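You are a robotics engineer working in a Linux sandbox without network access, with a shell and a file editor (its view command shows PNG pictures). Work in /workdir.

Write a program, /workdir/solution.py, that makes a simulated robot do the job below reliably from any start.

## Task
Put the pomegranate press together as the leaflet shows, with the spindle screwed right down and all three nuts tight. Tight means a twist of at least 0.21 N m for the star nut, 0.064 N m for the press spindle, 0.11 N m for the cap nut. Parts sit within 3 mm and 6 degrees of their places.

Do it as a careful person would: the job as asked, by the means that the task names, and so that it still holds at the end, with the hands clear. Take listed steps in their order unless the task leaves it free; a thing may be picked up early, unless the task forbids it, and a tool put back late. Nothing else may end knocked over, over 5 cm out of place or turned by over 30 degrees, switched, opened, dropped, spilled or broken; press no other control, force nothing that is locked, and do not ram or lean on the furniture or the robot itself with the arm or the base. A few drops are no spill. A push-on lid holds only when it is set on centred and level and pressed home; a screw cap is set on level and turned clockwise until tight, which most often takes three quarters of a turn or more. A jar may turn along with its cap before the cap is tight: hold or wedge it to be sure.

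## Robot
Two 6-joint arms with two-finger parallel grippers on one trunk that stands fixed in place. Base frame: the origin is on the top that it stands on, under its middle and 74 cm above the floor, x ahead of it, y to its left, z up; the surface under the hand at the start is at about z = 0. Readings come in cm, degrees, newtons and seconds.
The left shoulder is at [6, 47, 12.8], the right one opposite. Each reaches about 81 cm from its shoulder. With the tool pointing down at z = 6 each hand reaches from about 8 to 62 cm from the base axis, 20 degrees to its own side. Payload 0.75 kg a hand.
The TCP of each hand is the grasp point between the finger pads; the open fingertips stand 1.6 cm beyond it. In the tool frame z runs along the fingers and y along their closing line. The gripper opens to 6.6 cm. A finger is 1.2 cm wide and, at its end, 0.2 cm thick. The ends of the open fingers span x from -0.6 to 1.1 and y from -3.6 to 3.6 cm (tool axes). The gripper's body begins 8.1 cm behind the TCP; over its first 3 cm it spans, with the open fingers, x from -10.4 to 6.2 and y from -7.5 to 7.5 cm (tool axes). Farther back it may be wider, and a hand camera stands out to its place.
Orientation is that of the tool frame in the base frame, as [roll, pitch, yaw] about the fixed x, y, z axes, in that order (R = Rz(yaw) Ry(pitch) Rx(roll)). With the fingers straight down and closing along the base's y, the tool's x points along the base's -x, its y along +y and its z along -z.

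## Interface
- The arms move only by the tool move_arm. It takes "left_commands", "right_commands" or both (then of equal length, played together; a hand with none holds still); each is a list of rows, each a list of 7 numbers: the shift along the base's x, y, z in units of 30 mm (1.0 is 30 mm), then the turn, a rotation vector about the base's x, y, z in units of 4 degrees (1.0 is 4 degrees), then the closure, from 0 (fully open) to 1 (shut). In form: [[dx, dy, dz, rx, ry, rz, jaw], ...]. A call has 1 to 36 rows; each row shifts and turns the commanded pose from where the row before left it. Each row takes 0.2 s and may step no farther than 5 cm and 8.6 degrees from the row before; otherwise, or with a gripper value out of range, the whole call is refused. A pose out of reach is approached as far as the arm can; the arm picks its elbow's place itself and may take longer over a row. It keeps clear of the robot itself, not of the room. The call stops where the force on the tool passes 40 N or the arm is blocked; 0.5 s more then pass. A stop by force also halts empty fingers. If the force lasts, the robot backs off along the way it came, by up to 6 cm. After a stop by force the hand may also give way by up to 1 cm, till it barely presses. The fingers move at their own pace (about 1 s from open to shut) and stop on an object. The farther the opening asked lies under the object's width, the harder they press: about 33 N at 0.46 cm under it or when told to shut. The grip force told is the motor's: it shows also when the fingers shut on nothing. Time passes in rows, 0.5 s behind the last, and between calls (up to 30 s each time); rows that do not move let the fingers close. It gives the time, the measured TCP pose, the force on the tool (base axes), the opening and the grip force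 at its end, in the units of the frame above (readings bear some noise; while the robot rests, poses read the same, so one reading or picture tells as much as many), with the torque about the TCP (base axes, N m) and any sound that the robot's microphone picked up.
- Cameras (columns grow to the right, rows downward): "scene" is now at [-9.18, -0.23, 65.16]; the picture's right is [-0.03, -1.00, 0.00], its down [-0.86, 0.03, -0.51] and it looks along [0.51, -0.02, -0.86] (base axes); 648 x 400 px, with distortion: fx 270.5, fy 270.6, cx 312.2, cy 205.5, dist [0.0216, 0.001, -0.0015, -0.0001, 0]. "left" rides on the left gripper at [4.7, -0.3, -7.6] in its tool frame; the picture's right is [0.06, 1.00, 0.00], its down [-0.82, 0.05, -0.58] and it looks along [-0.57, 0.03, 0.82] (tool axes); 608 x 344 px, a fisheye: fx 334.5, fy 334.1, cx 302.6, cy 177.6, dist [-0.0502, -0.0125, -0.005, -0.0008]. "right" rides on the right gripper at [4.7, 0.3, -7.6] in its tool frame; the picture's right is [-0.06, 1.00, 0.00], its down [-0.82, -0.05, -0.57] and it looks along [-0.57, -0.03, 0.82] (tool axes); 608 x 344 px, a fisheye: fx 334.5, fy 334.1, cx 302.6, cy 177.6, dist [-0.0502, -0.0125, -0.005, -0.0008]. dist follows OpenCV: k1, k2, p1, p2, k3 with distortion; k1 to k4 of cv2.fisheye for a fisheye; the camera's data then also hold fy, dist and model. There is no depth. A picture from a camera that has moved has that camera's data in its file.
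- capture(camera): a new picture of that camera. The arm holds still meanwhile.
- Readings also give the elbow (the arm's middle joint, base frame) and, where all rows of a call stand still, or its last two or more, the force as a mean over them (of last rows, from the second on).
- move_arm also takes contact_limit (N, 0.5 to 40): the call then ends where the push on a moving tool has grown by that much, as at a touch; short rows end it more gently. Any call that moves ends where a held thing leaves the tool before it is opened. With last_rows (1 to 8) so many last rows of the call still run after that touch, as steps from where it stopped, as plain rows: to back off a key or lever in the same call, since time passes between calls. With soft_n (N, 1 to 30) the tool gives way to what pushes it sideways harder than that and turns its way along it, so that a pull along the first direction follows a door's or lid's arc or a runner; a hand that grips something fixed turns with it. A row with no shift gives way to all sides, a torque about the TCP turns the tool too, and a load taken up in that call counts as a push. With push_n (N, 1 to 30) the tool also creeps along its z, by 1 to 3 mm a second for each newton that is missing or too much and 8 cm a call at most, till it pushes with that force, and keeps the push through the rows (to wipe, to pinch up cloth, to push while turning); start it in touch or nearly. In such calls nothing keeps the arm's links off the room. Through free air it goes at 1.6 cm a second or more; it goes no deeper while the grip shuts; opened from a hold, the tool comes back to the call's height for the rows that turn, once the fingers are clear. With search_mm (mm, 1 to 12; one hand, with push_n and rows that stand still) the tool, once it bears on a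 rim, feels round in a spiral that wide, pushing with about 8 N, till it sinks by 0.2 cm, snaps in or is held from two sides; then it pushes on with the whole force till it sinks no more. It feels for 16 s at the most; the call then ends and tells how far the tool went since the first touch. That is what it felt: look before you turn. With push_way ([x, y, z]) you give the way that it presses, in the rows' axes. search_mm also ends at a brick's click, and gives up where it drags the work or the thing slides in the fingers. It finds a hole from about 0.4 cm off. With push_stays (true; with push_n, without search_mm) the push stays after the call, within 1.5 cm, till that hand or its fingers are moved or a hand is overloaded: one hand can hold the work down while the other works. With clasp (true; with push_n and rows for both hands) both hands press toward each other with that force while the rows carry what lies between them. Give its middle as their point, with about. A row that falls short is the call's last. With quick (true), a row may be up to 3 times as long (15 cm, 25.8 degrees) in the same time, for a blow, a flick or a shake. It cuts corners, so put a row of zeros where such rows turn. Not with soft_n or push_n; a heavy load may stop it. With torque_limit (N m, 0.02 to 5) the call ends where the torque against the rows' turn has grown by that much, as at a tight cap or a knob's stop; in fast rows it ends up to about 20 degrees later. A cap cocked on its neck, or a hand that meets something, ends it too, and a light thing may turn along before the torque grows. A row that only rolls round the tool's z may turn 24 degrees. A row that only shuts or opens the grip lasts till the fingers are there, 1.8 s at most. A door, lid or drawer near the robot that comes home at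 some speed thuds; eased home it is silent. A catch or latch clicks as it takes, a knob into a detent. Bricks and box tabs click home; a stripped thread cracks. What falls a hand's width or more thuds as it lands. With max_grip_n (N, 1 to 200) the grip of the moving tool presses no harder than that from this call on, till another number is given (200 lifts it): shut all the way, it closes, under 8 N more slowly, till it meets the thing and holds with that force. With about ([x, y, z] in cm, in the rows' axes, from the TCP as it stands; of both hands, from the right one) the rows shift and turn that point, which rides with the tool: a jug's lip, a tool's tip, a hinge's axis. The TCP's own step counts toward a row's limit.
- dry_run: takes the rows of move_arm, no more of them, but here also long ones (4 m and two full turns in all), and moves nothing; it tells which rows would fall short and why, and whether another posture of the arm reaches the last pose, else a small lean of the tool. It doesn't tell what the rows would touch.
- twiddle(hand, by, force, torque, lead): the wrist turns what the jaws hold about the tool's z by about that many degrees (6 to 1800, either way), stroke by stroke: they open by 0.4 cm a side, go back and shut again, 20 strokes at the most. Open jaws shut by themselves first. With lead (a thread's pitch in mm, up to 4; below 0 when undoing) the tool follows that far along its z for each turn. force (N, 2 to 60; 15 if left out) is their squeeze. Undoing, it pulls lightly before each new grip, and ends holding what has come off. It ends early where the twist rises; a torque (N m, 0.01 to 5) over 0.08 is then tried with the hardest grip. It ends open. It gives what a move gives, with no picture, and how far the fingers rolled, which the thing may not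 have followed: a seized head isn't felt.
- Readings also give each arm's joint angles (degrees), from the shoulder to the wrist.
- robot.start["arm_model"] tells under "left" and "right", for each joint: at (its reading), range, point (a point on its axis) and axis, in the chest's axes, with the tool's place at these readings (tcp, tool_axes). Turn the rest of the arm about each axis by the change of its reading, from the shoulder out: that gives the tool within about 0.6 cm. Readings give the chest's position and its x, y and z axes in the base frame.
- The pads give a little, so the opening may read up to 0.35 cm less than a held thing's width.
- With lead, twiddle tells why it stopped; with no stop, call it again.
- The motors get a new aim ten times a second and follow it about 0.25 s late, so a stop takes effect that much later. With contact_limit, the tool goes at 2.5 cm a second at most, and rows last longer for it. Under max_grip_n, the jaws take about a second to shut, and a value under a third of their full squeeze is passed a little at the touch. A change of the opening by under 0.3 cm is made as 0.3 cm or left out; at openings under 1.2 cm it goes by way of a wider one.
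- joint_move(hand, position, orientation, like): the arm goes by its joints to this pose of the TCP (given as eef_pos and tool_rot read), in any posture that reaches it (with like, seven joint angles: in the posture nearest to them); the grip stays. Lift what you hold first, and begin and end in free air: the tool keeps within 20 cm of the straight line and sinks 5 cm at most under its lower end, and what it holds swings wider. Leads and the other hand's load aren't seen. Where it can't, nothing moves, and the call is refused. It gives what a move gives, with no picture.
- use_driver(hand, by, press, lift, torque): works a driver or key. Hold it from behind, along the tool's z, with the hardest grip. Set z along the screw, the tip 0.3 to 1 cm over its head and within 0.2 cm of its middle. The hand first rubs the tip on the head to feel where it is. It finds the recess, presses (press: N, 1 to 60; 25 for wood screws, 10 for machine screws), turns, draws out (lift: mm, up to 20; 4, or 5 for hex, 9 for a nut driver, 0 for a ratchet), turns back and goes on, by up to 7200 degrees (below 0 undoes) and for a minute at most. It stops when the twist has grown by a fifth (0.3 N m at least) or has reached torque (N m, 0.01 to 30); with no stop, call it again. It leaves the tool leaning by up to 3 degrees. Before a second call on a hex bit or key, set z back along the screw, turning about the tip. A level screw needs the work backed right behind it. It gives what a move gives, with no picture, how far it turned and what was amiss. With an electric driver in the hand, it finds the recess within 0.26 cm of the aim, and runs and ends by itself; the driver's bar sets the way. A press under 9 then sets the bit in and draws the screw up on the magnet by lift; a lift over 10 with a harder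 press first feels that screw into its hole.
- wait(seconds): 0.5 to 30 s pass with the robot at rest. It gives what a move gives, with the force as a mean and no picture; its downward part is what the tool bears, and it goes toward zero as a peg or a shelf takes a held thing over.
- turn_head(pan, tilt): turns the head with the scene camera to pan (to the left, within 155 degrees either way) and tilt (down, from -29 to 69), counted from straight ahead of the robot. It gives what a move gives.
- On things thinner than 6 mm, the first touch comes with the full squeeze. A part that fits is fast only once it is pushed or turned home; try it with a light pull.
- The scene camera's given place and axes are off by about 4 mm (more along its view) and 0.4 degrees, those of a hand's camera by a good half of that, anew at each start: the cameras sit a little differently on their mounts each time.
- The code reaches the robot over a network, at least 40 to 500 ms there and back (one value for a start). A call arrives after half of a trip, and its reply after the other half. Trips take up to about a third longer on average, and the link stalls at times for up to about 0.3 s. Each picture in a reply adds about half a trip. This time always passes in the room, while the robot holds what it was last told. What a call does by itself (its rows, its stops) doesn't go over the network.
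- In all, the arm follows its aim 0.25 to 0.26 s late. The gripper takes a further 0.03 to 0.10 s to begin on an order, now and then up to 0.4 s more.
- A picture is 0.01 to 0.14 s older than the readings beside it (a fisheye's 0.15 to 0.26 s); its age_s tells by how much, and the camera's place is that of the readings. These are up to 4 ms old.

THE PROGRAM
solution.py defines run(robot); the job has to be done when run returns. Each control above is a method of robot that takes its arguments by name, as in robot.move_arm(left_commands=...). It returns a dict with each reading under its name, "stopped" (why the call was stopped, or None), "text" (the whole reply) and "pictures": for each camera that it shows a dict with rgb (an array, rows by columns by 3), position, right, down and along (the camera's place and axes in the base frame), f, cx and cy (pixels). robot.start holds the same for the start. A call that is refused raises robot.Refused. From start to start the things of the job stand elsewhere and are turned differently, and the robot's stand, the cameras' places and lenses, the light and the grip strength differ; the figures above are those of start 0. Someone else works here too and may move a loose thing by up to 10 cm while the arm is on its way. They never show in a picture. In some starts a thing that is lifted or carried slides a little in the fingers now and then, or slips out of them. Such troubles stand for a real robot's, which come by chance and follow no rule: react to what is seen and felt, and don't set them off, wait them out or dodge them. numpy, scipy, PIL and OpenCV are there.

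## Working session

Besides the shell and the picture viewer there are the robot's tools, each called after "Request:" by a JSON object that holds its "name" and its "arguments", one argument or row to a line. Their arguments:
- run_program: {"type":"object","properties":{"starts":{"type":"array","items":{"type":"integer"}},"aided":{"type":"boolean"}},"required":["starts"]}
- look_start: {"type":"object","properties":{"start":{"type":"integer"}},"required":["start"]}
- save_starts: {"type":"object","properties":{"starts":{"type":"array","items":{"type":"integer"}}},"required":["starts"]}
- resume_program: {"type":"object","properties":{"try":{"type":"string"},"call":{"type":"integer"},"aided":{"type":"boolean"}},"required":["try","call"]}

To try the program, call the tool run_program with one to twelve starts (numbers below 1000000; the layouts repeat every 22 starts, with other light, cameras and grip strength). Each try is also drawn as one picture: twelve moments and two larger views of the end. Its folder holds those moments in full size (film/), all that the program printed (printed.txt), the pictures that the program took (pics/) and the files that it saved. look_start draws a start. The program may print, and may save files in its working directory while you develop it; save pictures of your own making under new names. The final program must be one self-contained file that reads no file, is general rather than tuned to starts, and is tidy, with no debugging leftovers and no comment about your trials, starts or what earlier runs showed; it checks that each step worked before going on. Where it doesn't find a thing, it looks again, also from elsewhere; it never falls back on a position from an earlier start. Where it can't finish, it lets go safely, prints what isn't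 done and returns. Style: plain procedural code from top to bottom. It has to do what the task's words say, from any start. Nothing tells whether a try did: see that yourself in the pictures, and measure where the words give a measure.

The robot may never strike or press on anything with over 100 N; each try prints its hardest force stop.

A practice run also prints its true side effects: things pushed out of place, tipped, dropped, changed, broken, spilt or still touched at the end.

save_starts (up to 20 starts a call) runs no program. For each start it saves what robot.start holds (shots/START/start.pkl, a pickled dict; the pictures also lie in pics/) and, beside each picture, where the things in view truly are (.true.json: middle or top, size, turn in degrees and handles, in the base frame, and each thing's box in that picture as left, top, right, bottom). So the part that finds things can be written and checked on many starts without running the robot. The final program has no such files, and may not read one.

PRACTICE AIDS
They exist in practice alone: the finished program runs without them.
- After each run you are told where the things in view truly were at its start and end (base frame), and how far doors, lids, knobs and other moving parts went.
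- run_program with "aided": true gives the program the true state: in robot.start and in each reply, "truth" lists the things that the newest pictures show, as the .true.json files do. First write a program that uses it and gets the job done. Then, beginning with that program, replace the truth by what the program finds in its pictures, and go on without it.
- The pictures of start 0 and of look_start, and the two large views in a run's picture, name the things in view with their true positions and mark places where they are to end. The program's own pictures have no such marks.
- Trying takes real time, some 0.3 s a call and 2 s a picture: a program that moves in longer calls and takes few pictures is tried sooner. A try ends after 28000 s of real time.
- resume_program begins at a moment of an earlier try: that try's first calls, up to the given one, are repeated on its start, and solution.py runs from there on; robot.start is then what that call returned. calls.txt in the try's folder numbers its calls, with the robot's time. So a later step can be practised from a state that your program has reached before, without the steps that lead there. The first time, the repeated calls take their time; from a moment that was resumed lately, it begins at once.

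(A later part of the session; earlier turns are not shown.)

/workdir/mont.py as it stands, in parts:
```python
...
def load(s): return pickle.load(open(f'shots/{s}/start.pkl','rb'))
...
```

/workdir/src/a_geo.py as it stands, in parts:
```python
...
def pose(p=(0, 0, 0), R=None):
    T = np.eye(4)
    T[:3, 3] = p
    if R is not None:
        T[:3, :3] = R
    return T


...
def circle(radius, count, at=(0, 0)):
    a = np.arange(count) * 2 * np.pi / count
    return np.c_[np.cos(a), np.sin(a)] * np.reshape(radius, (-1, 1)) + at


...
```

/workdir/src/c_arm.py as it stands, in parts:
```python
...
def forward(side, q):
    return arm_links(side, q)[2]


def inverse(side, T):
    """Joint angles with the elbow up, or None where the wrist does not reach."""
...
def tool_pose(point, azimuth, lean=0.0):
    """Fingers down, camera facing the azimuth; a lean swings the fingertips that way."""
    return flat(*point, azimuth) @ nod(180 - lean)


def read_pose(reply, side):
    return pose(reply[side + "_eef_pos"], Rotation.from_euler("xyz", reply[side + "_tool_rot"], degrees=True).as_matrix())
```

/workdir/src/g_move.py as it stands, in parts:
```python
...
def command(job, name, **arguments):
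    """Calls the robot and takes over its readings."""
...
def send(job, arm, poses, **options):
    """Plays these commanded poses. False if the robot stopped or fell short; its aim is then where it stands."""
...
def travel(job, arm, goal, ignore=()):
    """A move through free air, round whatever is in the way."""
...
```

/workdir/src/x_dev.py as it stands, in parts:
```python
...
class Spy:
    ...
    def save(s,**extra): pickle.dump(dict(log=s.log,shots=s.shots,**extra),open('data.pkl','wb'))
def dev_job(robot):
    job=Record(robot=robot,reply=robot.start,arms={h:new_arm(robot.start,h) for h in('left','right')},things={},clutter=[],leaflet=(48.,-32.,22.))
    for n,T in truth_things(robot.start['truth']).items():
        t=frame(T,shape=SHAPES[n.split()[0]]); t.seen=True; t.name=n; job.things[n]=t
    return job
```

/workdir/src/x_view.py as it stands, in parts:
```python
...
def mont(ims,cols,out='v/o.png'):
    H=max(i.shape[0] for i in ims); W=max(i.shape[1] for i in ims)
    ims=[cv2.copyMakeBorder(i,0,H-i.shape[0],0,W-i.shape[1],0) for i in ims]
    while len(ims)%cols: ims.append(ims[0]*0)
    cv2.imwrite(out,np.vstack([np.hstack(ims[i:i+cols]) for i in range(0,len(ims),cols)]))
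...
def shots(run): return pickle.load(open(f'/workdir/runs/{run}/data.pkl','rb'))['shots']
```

```bash
cd /workdir; grep -E "^(travel|  +[\[a-z])" runs/008_start3/printed.txt | head -75 | cut -c1-150; python - <<'EOF'
import pickle
d=pickle.load(open('runs/008_start3/data.pkl','rb'))
print([(len(k['right_commands']),r['time']) for n,k,r in d['log'][1:14] if n=='move_arm'])
EOF
python - <<'EOF'
import sys; sys.path.insert(0,'/workdir/src')
from x_view import *
S=shots('008_start3'); print(len(S))
mont([cv2.resize(s['pic']['rgb'][::-1,::-1,::-1][:,130:480],None,fx=1.5,fy=1.5,interpolation=cv2.INTER_CUBIC) for s in S],3,'/workdir/v/o.png')
EOF
```

```text
travel [ 0.18 -0.07  0.39] 0.6024225148774546 [ 0.31  0.13  0.38  0.   -0.13  0.28] [0.09 1.   0.44 0.3  0.27 0.13]
    [ 0.08  0.06 -0.06] 0.28661946939604904 [ 0.17 -0.13  0.03 -0.27  0.18  0.21]
    [-0.12  0.05  0.07] 0.20522823632644194 [-0.29  0.19 -0.08  0.18 -0.01 -0.25]
    [-0.09  0.18  0.02] 0.5022097711163288 [-0.04 -0.02  0.06 -0.49  0.04  0.01]
    [-0.01 -0.06 -0.1 ] 0.22825983283283627 [ 0.15 -0.03 -0.16 -0.13  0.01  0.2 ]
  wait [-0.06 -0.12 -0.18] 0.28650733358962427
  slide -0.5 [ 0.03 -0.11  0.07] 0.2052282363264493
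  slide -1 [-0.05  0.04 -0.16] 0.17698684643102663
  slide -2 [0.06 0.08 0.  ] 0.23006898699288952
  slide 0 [ 0.05 -0.02  0.11] 0.27158958168944053
travel [-0.11 -0.16 -0.14] 1.3448368258233907 [-0.38  0.56 -0.27 -0.47  0.05 -0.25] [0.33 1.09 0.72 0.23 0.25 0.07]
    [ 0.57  0.1  -0.03] 1.5796087097599152 [-0.01 -0.16  0.13  1.37  0.77 -0.31]
    [-0.06 -0.19  0.06] 0.13232741378441437 [ 0.01  0.42 -0.34  0.07 -0.01 -0.08]
    [-0.04  0.13 -0.06] 0.43379672124991386 [-0.04 -0.04 -0.07 -0.2   0.33  0.28]
    [ 0.44 -0.16  0.15] 0.9476873639595921 [ 0.25  0.03  0.26  0.93 -0.11  0.15]
  relax [ 0.51 -0.07  0.15] 1.1142381858346349
  wait [ 0.48 -0.08  0.11] 0.8062127311129769
  slide -0.5 [-0.3   0.14 -0.08] 0.3607822149977772
  slide -1 [ 0.26 -0.08  0.03] 0.5866634083417387
  slide -2 [ 0.02  0.06 -0.12] 0.13232741378442212
  slide 0 [ 0.05  0.15 -0.02] 0.5720732694283684
travel [ 0.13 -0.05  0.16] 0.49523902751339455 [-0.12  0.44  0.06  0.79  0.65 -0.25] [0.17 1.02 0.74 0.22 0.58 0.16]
    [-0.12  0.04  0.04] 0.2462999664357509 [-0.07  0.08 -0.03 -0.2  -0.07  0.07]
    [0.12 0.07 0.08] 0.2728900207120764 [ 0.12 -0.14  0.33 -0.12 -0.   -0.04]
    [-0.1  -0.13 -0.03] 0.5089917847002333 [-0.1   0.05 -0.12  0.23 -0.31  0.15]
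    [0.06 0.25 0.21] 0.8083545384006984 [ 0.05  0.    0.4  -0.46  0.26 -0.02]
  wait [0.11 0.28 0.18] 0.8963680657340372
  slide -0.5 [-0.19 -0.21  0.01] 0.9073325158642119
  slide -1 [-0.06 -0.01 -0.09] 0.2306161914383527
  slide -2 [0.02 0.05 0.08] 0.4548767705105125
  slide 0 [-0.05 -0.01 -0.18] 0.23061619143834658
travel [-0.02 -0.04  0.18] 0.9472771224918873 [0.11 0.6  0.24 0.62 0.08 0.04] [0.23 0.87 0.41 0.12 0.15 0.07]
    [-0.23  0.18  0.15] 1.189974070242756 [ 0.16  0.11  0.14 -1.18 -0.21  0.26]
    [-0.05  0.02  0.07] 0.27532899340407757 [-0.15  0.09  0.    0.19 -0.03 -0.32]
    [-0.01 -0.02 -0.05] 0.534608140354496 [ 0.23 -0.07  0.   -0.48 -0.1  -0.01]
    [-0.03 -0.08 -0.03] 0.35253202949733947 [ 0.11 -0.02 -0.03 -0.13 -0.2   0.31]
  relax [-0.03 -0.06 -0.01] 0.5086607278850711
  wait [-0.05 -0.05 -0.07] 0.592360135944585
  slide -0.5 [-0.03  0.06  0.1 ] 0.17969538502762253
  slide -1 [ 0.11 -0.1  -0.01] 0.46089646628159886
  slide -2 [-0.03  0.12 -0.02] 0.14923506010468232
  slide 0 [0.   0.15 0.04] 0.11077502552219129
travel [-0.    0.09 -0.48] 1.223127912517784 [-0.18  0.44  0.21 -0.29  0.32 -0.16] [0.07 0.96 0.68 0.14 0.5  0.07]
    [ 0.12 -0.21 -0.01] 1.0831208407718471 [-0.2   0.2  -0.25  1.04  0.36 -0.25]
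    [-0.02  0.01  0.14] 0.27029733863392835 [-0.15  0.08  0.17  0.2  -0.16 -0.3 ]
    [ 0.14  0.06 -0.34] 0.41406053804495246 [ 0.07 -0.15 -0.47 -0.09  0.83  0.42]
    [ 0.06 -0.2   0.04] 0.8960787549240157 [-0.17 -0.05  0.14  0.87 -0.29 -0.22]
  wait [ 0.08 -0.18  0.15] 0.9236045999599465
  slide -0.5 [-0.07  0.07 -0.11] 0.22954120196138095
  slide -1 [ 0.01 -0.12  0.04] 0.1125661382534628
  slide -2 [0.07 0.02 0.16] 0.14941918361717468
  slide 0 [ 0.02 -0.06  0.02] 0.11106092231323597
travel [ 0.11 -0.09 -0.1 ] 0.7618642750099145 [-0.23  0.24  0.32  0.93  0.51 -0.13] [0.07 0.78 0.39 0.18 0.16 0.07]
    [-0.13 -0.08 -0.01] 0.7174418886970971 [ 0.22 -0.02  0.01 -0.57 -0.4   0.34]
    [ 0.03 -0.   -0.02] 0.3937277259960902 [ 0.11 -0.02 -0.02 -0.1   0.05 -0.27]
    [-0.02 -0.12 -0.05] 0.438969977543899 [ 0.11 -0.05 -0.04 -0.06 -0.31 -0.07]
    [ 0.01  0.02 -0.  ] 0.6081300541763202 [-0.18 -0.01  0.01  0.31  0.05  0.34]
  relax [-0.03  0.11 -0.01] 0.6081300541763224
  wait [-0.02  0.09 -0.07] 0.47524783862662195
  slide -0.5 [-0.1   0.01 -0.14] 0.22444303162442641
  slide -1 [-0.01  0.03  0.07] 0.20091786518088778
  slide -2 [ 0.09 -0.02 -0.12] 0.2244131951518494
  slide 0 [ 0.01 -0.    0.13] 0.10182332163648294
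travel [-0.03 -0.07 -0.2 ] 0.9775091181092205 [0.31 0.17 0.15 0.48 0.09 0.1 ] [0.31 0.76 0.61 0.24 0.3  0.08]
    [-0.18  0.23  0.09] 1.0112886493902016 [ 0.09 -0.07  0.25 -0.95 -0.11  0.45]
    [ 0.06  0.04 -0.14] 0.5294776933046327 [-0.05  0.02 -0.29  0.14  0.51  0.4 ]
    [ 0.01  0.   -0.1 ] 0.7700075576829776 [ 0.49 -0.01 -0.18 -0.73  0.2   0.25]
    [0.01 0.01 0.2 ] 0.20666187314843754 [-0.12  0.01  0.37  0.19 -0.33 -0.17]
  wait [-0.02  0.04  0.26] 0.33633160033181614
  slide -0.5 [-0.1  -0.01 -0.13] 0.4481366623516112
  slide -1 [ 0.04 -0.05  0.02] 0.5778186951108388
  slide -2 [0.03 0.14 0.01] 0.11090205743931085
  slide 0 [-0.07  0.04  0.12] 0.30380793550358626
travel [-0.13  0.07 -0.18] 1.2672540398609669 [-0.05  0.09  0.18 -0.33  0.02  0.14] [0.41 0.8  0.31 0.09 0.21 0.07]
    [ 0.39 -0.24 -0.18] 0.9938412159302507 [ 0.26  0.1  -0.44  0.89  0.48 -0.17]
[(7, 5.8), (3, 7.2), (3, 8.6), (3, 10.0), (3, 11.4), (5, 17.1), (4, 18.8), (6, 20.8), (9, 23.4), (19, 28.1), (3, 29.5), (3, 30.9)]
3
```

View /workdir/v/o.png

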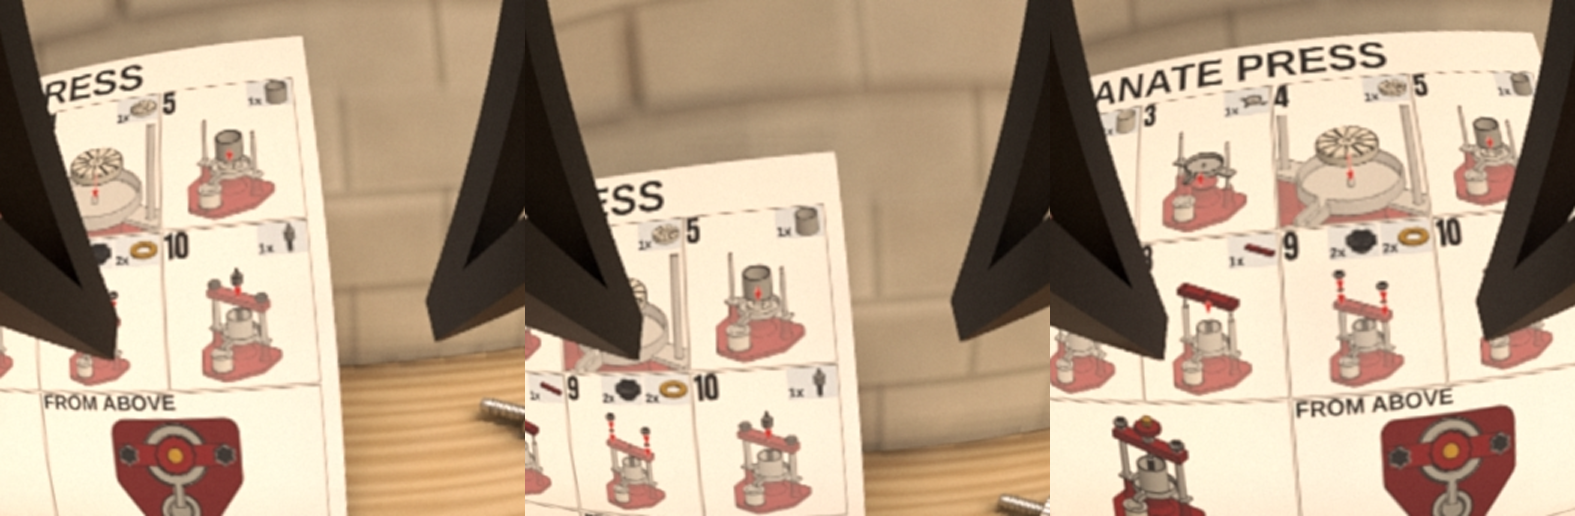

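```bash
cd /workdir; cat > t_lag.py <<'EOF'
import sys; sys.path.insert(0,'src')
from x_dev import *
d=pickle.load(open(f'runs/{sys.argv[1]}/data.pkl','rb')); st=pickle.load(open('shots/%s/start.pkl'%sys.argv[1].split('start')[1],'rb'))
T=read_pose(st,'right'); q0=inverse('right',T); c0=q0; out=[]
for n,k,r in d['log']:
    if n=='joint_move': T=pose(k['position'],Rotation.from_euler('xyz',k['orientation'],degrees=True).as_matrix())
    if n=='move_arm' and 'right_commands' in k:
        for row in k['right_commands']: T=pose(T[:3,3]+3*np.array(row[:3]),rot(4*np.array(row[3:6]))@T[:3,:3])
    if 'right_eef_pos' not in r: continue
    q=inverse('right',read_pose(r,'right')); c=inverse('right',T)
    if c is None: break
    out.append((n,c-c0,q-q0,q-c,q,r)); c0=c; q0=q
if __name__=='__main__':
  f=lambda a:' '.join('%6.2f'%x for x in a)
  for n,dc,dq,lag,q,r in out[int(sys.argv[2]):int(sys.argv[3])]: print(n[:4],'dc',f(dc),'| dq',f(dq),'| lag',f(lag))
EOF
python t_lag.py 008_start3 0 34
```

```text
move dc   0.00   0.00   0.00   0.00   0.00   0.00 | dq  -0.03   0.03   0.01   0.06   0.04  -0.01 | lag  -0.03   0.03   0.01   0.06   0.04  -0.01
move dc   0.96   2.11  14.55   0.10 -15.91  24.96 | dq   1.21   1.21  14.49  -0.26 -15.81  25.12 | lag   0.23  -0.87  -0.06  -0.30   0.14   0.15
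move dc  -0.62  -2.17  -1.42   0.28   0.74  -0.66 | dq  -0.28  -0.31  -0.51   0.01   0.37  -0.18 | lag   0.57   0.99   0.85  -0.57  -0.23   0.62
move dc  -0.17   2.04   0.05   0.27  -0.62  -0.21 | dq  -0.46   0.32  -0.11   0.45  -0.19  -0.46 | lag   0.27  -0.74   0.69  -0.39   0.20   0.38
move dc   0.41  -1.99   0.81  -0.83   0.30   0.49 | dq   0.25  -0.21   0.14  -0.67   0.05   0.26 | lag   0.12   1.05   0.02  -0.23  -0.06   0.15
move dc   0.04   1.37  -0.92   0.85  -0.26  -0.16 | dq   0.19  -0.01  -0.22   0.36  -0.03   0.18 | lag   0.27  -0.33   0.72  -0.72   0.18   0.49
wait dc   0.00   0.00   0.00   0.00   0.00   0.00 | dq  -0.00   0.09  -0.25   0.05   0.08  -0.00 | lag   0.27  -0.25   0.47  -0.68   0.25   0.49
move dc  -0.15  -0.69   1.86   0.06  -0.98  -0.09 | dq  -0.02  -0.07   1.51   0.18  -1.35  -0.03 | lag   0.40   0.37   0.12  -0.56  -0.12   0.55
move dc  -0.13   0.90   0.76  -0.37  -0.64  -0.17 | dq  -0.25   0.02   0.50  -0.05  -0.42  -0.15 | lag   0.27  -0.51  -0.15  -0.24   0.10   0.57
move dc   0.27   0.38   2.06   0.12  -2.11   0.14 | dq   0.09   0.11   2.09  -0.05  -1.89  -0.11 | lag   0.10  -0.77  -0.11  -0.41   0.32   0.32
move dc  -0.05  -1.04  -4.50   0.07   4.08   0.07 | dq   0.04  -0.04  -3.57   0.14   3.57  -0.06 | lag   0.19   0.23   0.82  -0.35  -0.20   0.19
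move dc  25.72  -3.71   3.89  -0.05  -0.66 -105.34 | dq  24.82  -2.29   2.08   1.15   0.42 -105.89 | lag  -0.71   1.65  -0.99   0.85   0.88  -0.36
move dc   0.83  -0.62   0.93  -0.19  -0.15   0.90 | dq   0.82  -0.77   1.06   0.09   0.06   0.61 | lag  -0.72   1.50  -0.87   1.13   1.08  -0.64
move dc  -0.21   2.24  -1.49  -1.37  -0.77   0.31 | dq   0.02   0.57  -0.46  -1.29  -0.78   0.23 | lag  -0.49  -0.17   0.16   1.20   1.07  -0.72
move dc  -0.18  -2.25   1.50  -0.07   0.61   0.08 | dq  -0.05  -0.46   0.27  -0.28   0.34   0.36 | lag  -0.35   1.62  -1.07   1.00   0.80  -0.44
move dc   0.39   1.85   0.07   1.41  -0.60  -0.49 | dq   0.29   0.07   0.33   1.13  -0.44  -0.13 | lag  -0.45  -0.16  -0.81   0.72   0.96  -0.07
move dc  -0.06  -0.90  -0.52  -0.33   0.45   0.15 | dq   0.04  -0.02   0.02   0.01   0.28  -0.26 | lag  -0.36   0.72  -0.27   1.05   0.79  -0.49
wait dc   0.00   0.00   0.00   0.00   0.00   0.00 | dq   0.18   0.00  -0.08  -0.35   0.02   0.19 | lag  -0.18   0.72  -0.35   0.70   0.81  -0.30
move dc  -0.58   0.08   1.20  -1.25  -1.29  -0.24 | dq  -0.83  -0.02   0.61  -0.94  -1.06  -0.42 | lag  -0.43   0.62  -0.93   1.01   1.05  -0.48
move dc   0.80   0.46   1.04   0.79  -1.04   0.24 | dq   0.84  -0.01   1.18   0.36  -1.11   0.23 | lag  -0.39   0.15  -0.80   0.57   0.98  -0.49
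move dc  -0.63   0.50   1.65  -0.22  -1.84   0.05 | dq  -0.53   0.10   1.52   0.07  -1.55  -0.04 | lag  -0.29  -0.25  -0.93   0.87   1.27  -0.59
move dc   0.13  -0.94  -4.62  -0.06   4.61  -0.03 | dq   0.01   0.00  -3.63  -0.06   4.13   0.02 | lag  -0.42   0.69   0.06   0.87   0.79  -0.53
move dc -17.02  11.80 -12.79   0.04   1.37  38.52 | dq -16.56  10.53 -12.06  -0.29   0.64  38.64 | lag   0.05  -0.58   0.80   0.53   0.07  -0.41
move dc  -0.34   0.34  -0.73   0.24   0.72  -0.40 | dq  -0.41   0.42  -0.76   0.08   0.65  -0.01 | lag  -0.02  -0.50   0.77   0.38   0.00  -0.02
move dc   0.36  -2.08   1.31   0.20   0.07  -0.07 | dq   0.19  -0.22   0.36   0.08   0.07  -0.11 | lag  -0.19   1.36  -0.18   0.26   0.00  -0.05
move dc  -0.34   2.05  -1.28   0.12  -0.59   0.38 | dq  -0.22   0.19  -0.46   0.35  -0.31   0.19 | lag  -0.07  -0.50   0.65   0.49   0.28  -0.24
move dc   0.26  -1.93   1.51  -0.72   0.59  -0.34 | dq   0.14  -0.05   0.53  -0.69   0.57  -0.17 | lag  -0.18   1.38  -0.34   0.52   0.26  -0.07
wait dc   0.00   0.00   0.00   0.00   0.00   0.00 | dq   0.03  -0.04  -0.00  -0.01   0.15   0.03 | lag  -0.15   1.34  -0.34   0.52   0.41  -0.05
move dc  -0.18   1.24   0.57   0.67  -2.26   0.17 | dq  -0.16  -0.03   0.67   0.64  -2.29  -0.15 | lag  -0.13   0.07  -0.24   0.48   0.38  -0.36
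move dc   0.13   0.44   0.85  -0.32   0.13   0.19 | dq  -0.03   0.02   0.74  -0.06  -0.06  -0.03 | lag  -0.30  -0.36  -0.36   0.74   0.18  -0.58
move dc   0.09   0.02   1.96  -0.08  -2.06   0.17 | dq   0.14  -0.01   2.24  -0.22  -2.05   0.64 | lag  -0.25  -0.38  -0.07   0.61   0.19  -0.11
move dc  -0.08  -0.13  -5.04   0.14   4.37  -0.63 | dq  -0.13   0.02  -4.34   0.22   4.14  -0.63 | lag  -0.29  -0.24   0.63   0.69  -0.04  -0.11
move dc  -5.21  11.90 -15.63  -0.07   4.19  76.28 | dq  -4.57  11.86 -15.61  -1.04   4.17  76.44 | lag   0.35  -0.28   0.65  -0.27  -0.07   0.05
move dc  -0.44  -1.97   0.19   0.16  -0.05  -0.34 | dq  -0.28  -0.12   0.12  -0.25  -0.19  -0.00 | lag   0.51   1.58   0.58  -0.68  -0.21   0.38
```

```bash
cd /workdir; cat > solution.py <<'EOF'
import sys; sys.path.insert(0,'/workdir/src')
from x_dev import *
def run(robot):
    robot=Spy(robot); job=dev_job(robot); R=job.arms['right']; L=job.arms['left']; out=[]
    def go(qs,tag):
        send(job,R,[forward('right',q) for q in qs]); out.append((tag,job.reply['time'],qs[-1],R.q,job.reply['right_joint angles'],job.reply['right_force']))
    try:
        travel(job,L,tool_pose((28,32,25),-30))
        r=command(job,'joint_move',hand='right',position=[32,-15,24],orientation=[180,0,180]); R.sent=tool_pose((32,-15,24),0)
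        q=inverse('right',R.sent); sc=np.array([.06,.18,.1,.06,.06,.06])
        for k in range(6): go([q],'rest')
        for s in [1]*16+[-1]*32+[1]*32+[-1]*16:
            q=q+s*sc; go([q],'stair')
        for n in (1,4,12):
            for amp in (1.5,-1.5,3,-3):
                d=np.array([1,1.7,1.3,1,1,1])*amp*(.5 if n==1 else 1)
                go([q+d*(k+1)/n for k in range(n)],f'step{n}'); q=q+d
                for k in range(4): go([q],'hold')
        rng=np.random.default_rng(0)
        for k in range(10):
            d=rng.uniform(-2,2,6); q=q+d; go([q-d/2,q],'pre')
            go([q+np.array([.5,1.9,1.1,.6,.6,.5])*a for a in np.repeat(np.linspace(1,.3,6)*[1,-1,1,-1,1,-1],2)]+[q],'dither'); go([q],'hold')
            q=q-d
    finally: robot.save(out=out)
EOF
```

```text
(no output)
```

Request:
{"name": "run_program", "arguments": {
  "starts": [3],
  "aided": true
}}

```text
start 3: the program ran to its end; ended at 243 s after 194 calls; force stops 0; side effects: none; picture: runs/009_start3/film.png
truly, at the start (base frame, cm): press base middle [32.1, -15.0, 9.5], turned -90.0 degrees; juice cup middle [47.1, -20.8, 2.0], turned -147.0 degrees; seed catcher middle [24.6, -37.8, 1.0], turned -90.0 degrees; juice pan middle [33.6, 6.2, 0.8], turned 86.0 degrees; drain disc middle [17.7, 4.6, 0.6], turned -17.0 degrees; press basket middle [16.6, -13.3, 2.8], turned -27.0 degrees; press plunger middle [40.4, 25.7, 2.9], turned 99.0 degrees; spacer tube middle [46.5, -29.5, 5.3], turned -90.0 degrees; spacer tube middle [46.5, -34.5, 5.3], turned -90.0 degrees; crossbar middle [18.2, -29.8, 0.9], turned -91.0 degrees; hand grip middle [23.2, -48.6, 0.6], turned -63.0 degrees; star nut middle [33.3, -31.9, 0.9], turned 43.0 degrees; star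 nut middle [32.7, -39.3, 0.9], turned 1.0 degrees; press spindle middle [63.5, -28.9, 1.3], turned 54.0 degrees; cap nut middle [40.2, -45.7, 0.9], turned -130.0 degrees; tasting pick middle [45.3, 48.4, 4.3], turned -90.0 degrees
truly, at the end (base frame, cm): press base middle [32.1, -15.0, 9.5], turned -90.0 degrees; juice cup middle [47.1, -20.8, 2.0], turned -147.0 degrees; seed catcher middle [24.6, -37.8, 1.0], turned -90.0 degrees; juice pan middle [33.6, 6.2, 0.8], turned 86.0 degrees; drain disc middle [17.7, 4.6, 0.6], turned -17.0 degrees; press basket middle [16.6, -13.3, 2.8], turned -27.0 degrees; press plunger middle [40.4, 25.7, 2.9], turned 99.0 degrees; spacer tube middle [46.5, -29.5, 5.3], turned -90.0 degrees; spacer tube middle [46.5, -34.5, 5.3], turned -90.0 degrees; crossbar middle [18.2, -29.8, 0.9], turned -91.0 degrees; hand grip middle [23.2, -48.6, 0.6], turned -63.0 degrees; star nut middle [33.3, -31.9, 0.9], turned 43.0 degrees; star nut middle [32.7, -39.3, 0.9], turned 1.0 degrees; press spindle middle [63.5, -28.9, 1.3], turned 54.0 degrees; cap nut middle [40.2, -45.7, 0.9], turned -130.0 degrees; glazed scallop middle [27.4, 34.8, 1.4], turned -130.0 degrees
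```

```bash
cd /workdir; cat > plot.py <<'EOF'
import cv2,numpy as np
def plot(series,W=1500,H=190,out='/workdir/v/o.png'):
    ims=[]
    for name,curves in series:
        im=np.full((H,W,3),255,np.uint8); xs=np.concatenate([c[0] for c in curves]); ys=np.concatenate([c[1] for c in curves])
        X=lambda x:(40+(x-xs.min())/np.ptp(xs)*(W-50)); Y=lambda y:(H-8-(y-ys.min())/np.ptp(ys)*(H-16))
        st=min([s for s in(.05,.1,.2,.5,1,2,5,10,20,50) if np.ptp(ys)/s<9])
        for y in np.arange(np.ceil(ys.min()/st)*st,ys.max(),st):
            cv2.line(im,(40,int(Y(y))),(W,int(Y(y))),(225,225,225)); cv2.putText(im,'%.2g'%y,(0,int(Y(y))+4),0,.35,(0,0,0))
        for (x,y),col in zip(curves,[(255,0,0),(0,0,255),(0,150,0),(0,0,0)]):
            p=np.c_[X(np.array(x)),Y(np.array(y))].astype(np.int32); cv2.polylines(im,[p],False,col,1,cv2.LINE_AA)
            for a in p: cv2.circle(im,tuple(a),1,col,-1)
        cv2.putText(im,name,(50,14),0,.5,(0,0,0)); ims.append(im)
    cv2.imwrite(out,np.vstack(ims))
EOF
python - <<'EOF'
import pickle,numpy as np,glob
from plot import plot
o=pickle.load(open(sorted(glob.glob('runs/*/data.pkl'))[-1],'rb'))['out']
C=np.array([x[2] for x in o]); Q=np.array([x[3] for x in o]); n=np.arange(len(o))
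print([(i,x[0]) for i,x in enumerate(o) if x[0][:4]=='step'], o[1][1]-o[0][1])
plot([(f'j{j} lag (red), cmd/5 (blue)',[(n,(C[:,j]-C[0,j])/5),(n,Q[:,j]-C[:,j])]) for j in range(6)])
EOF
```

```text
[(102, 'step1'), (107, 'step1'), (112, 'step1'), (117, 'step1'), (122, 'step4'), (127, 'step4'), (132, 'step4'), (137, 'step4'), (142, 'step12'), (147, 'step12'), (152, 'step12'), (157, 'step12')] 1.0999999999999996
```

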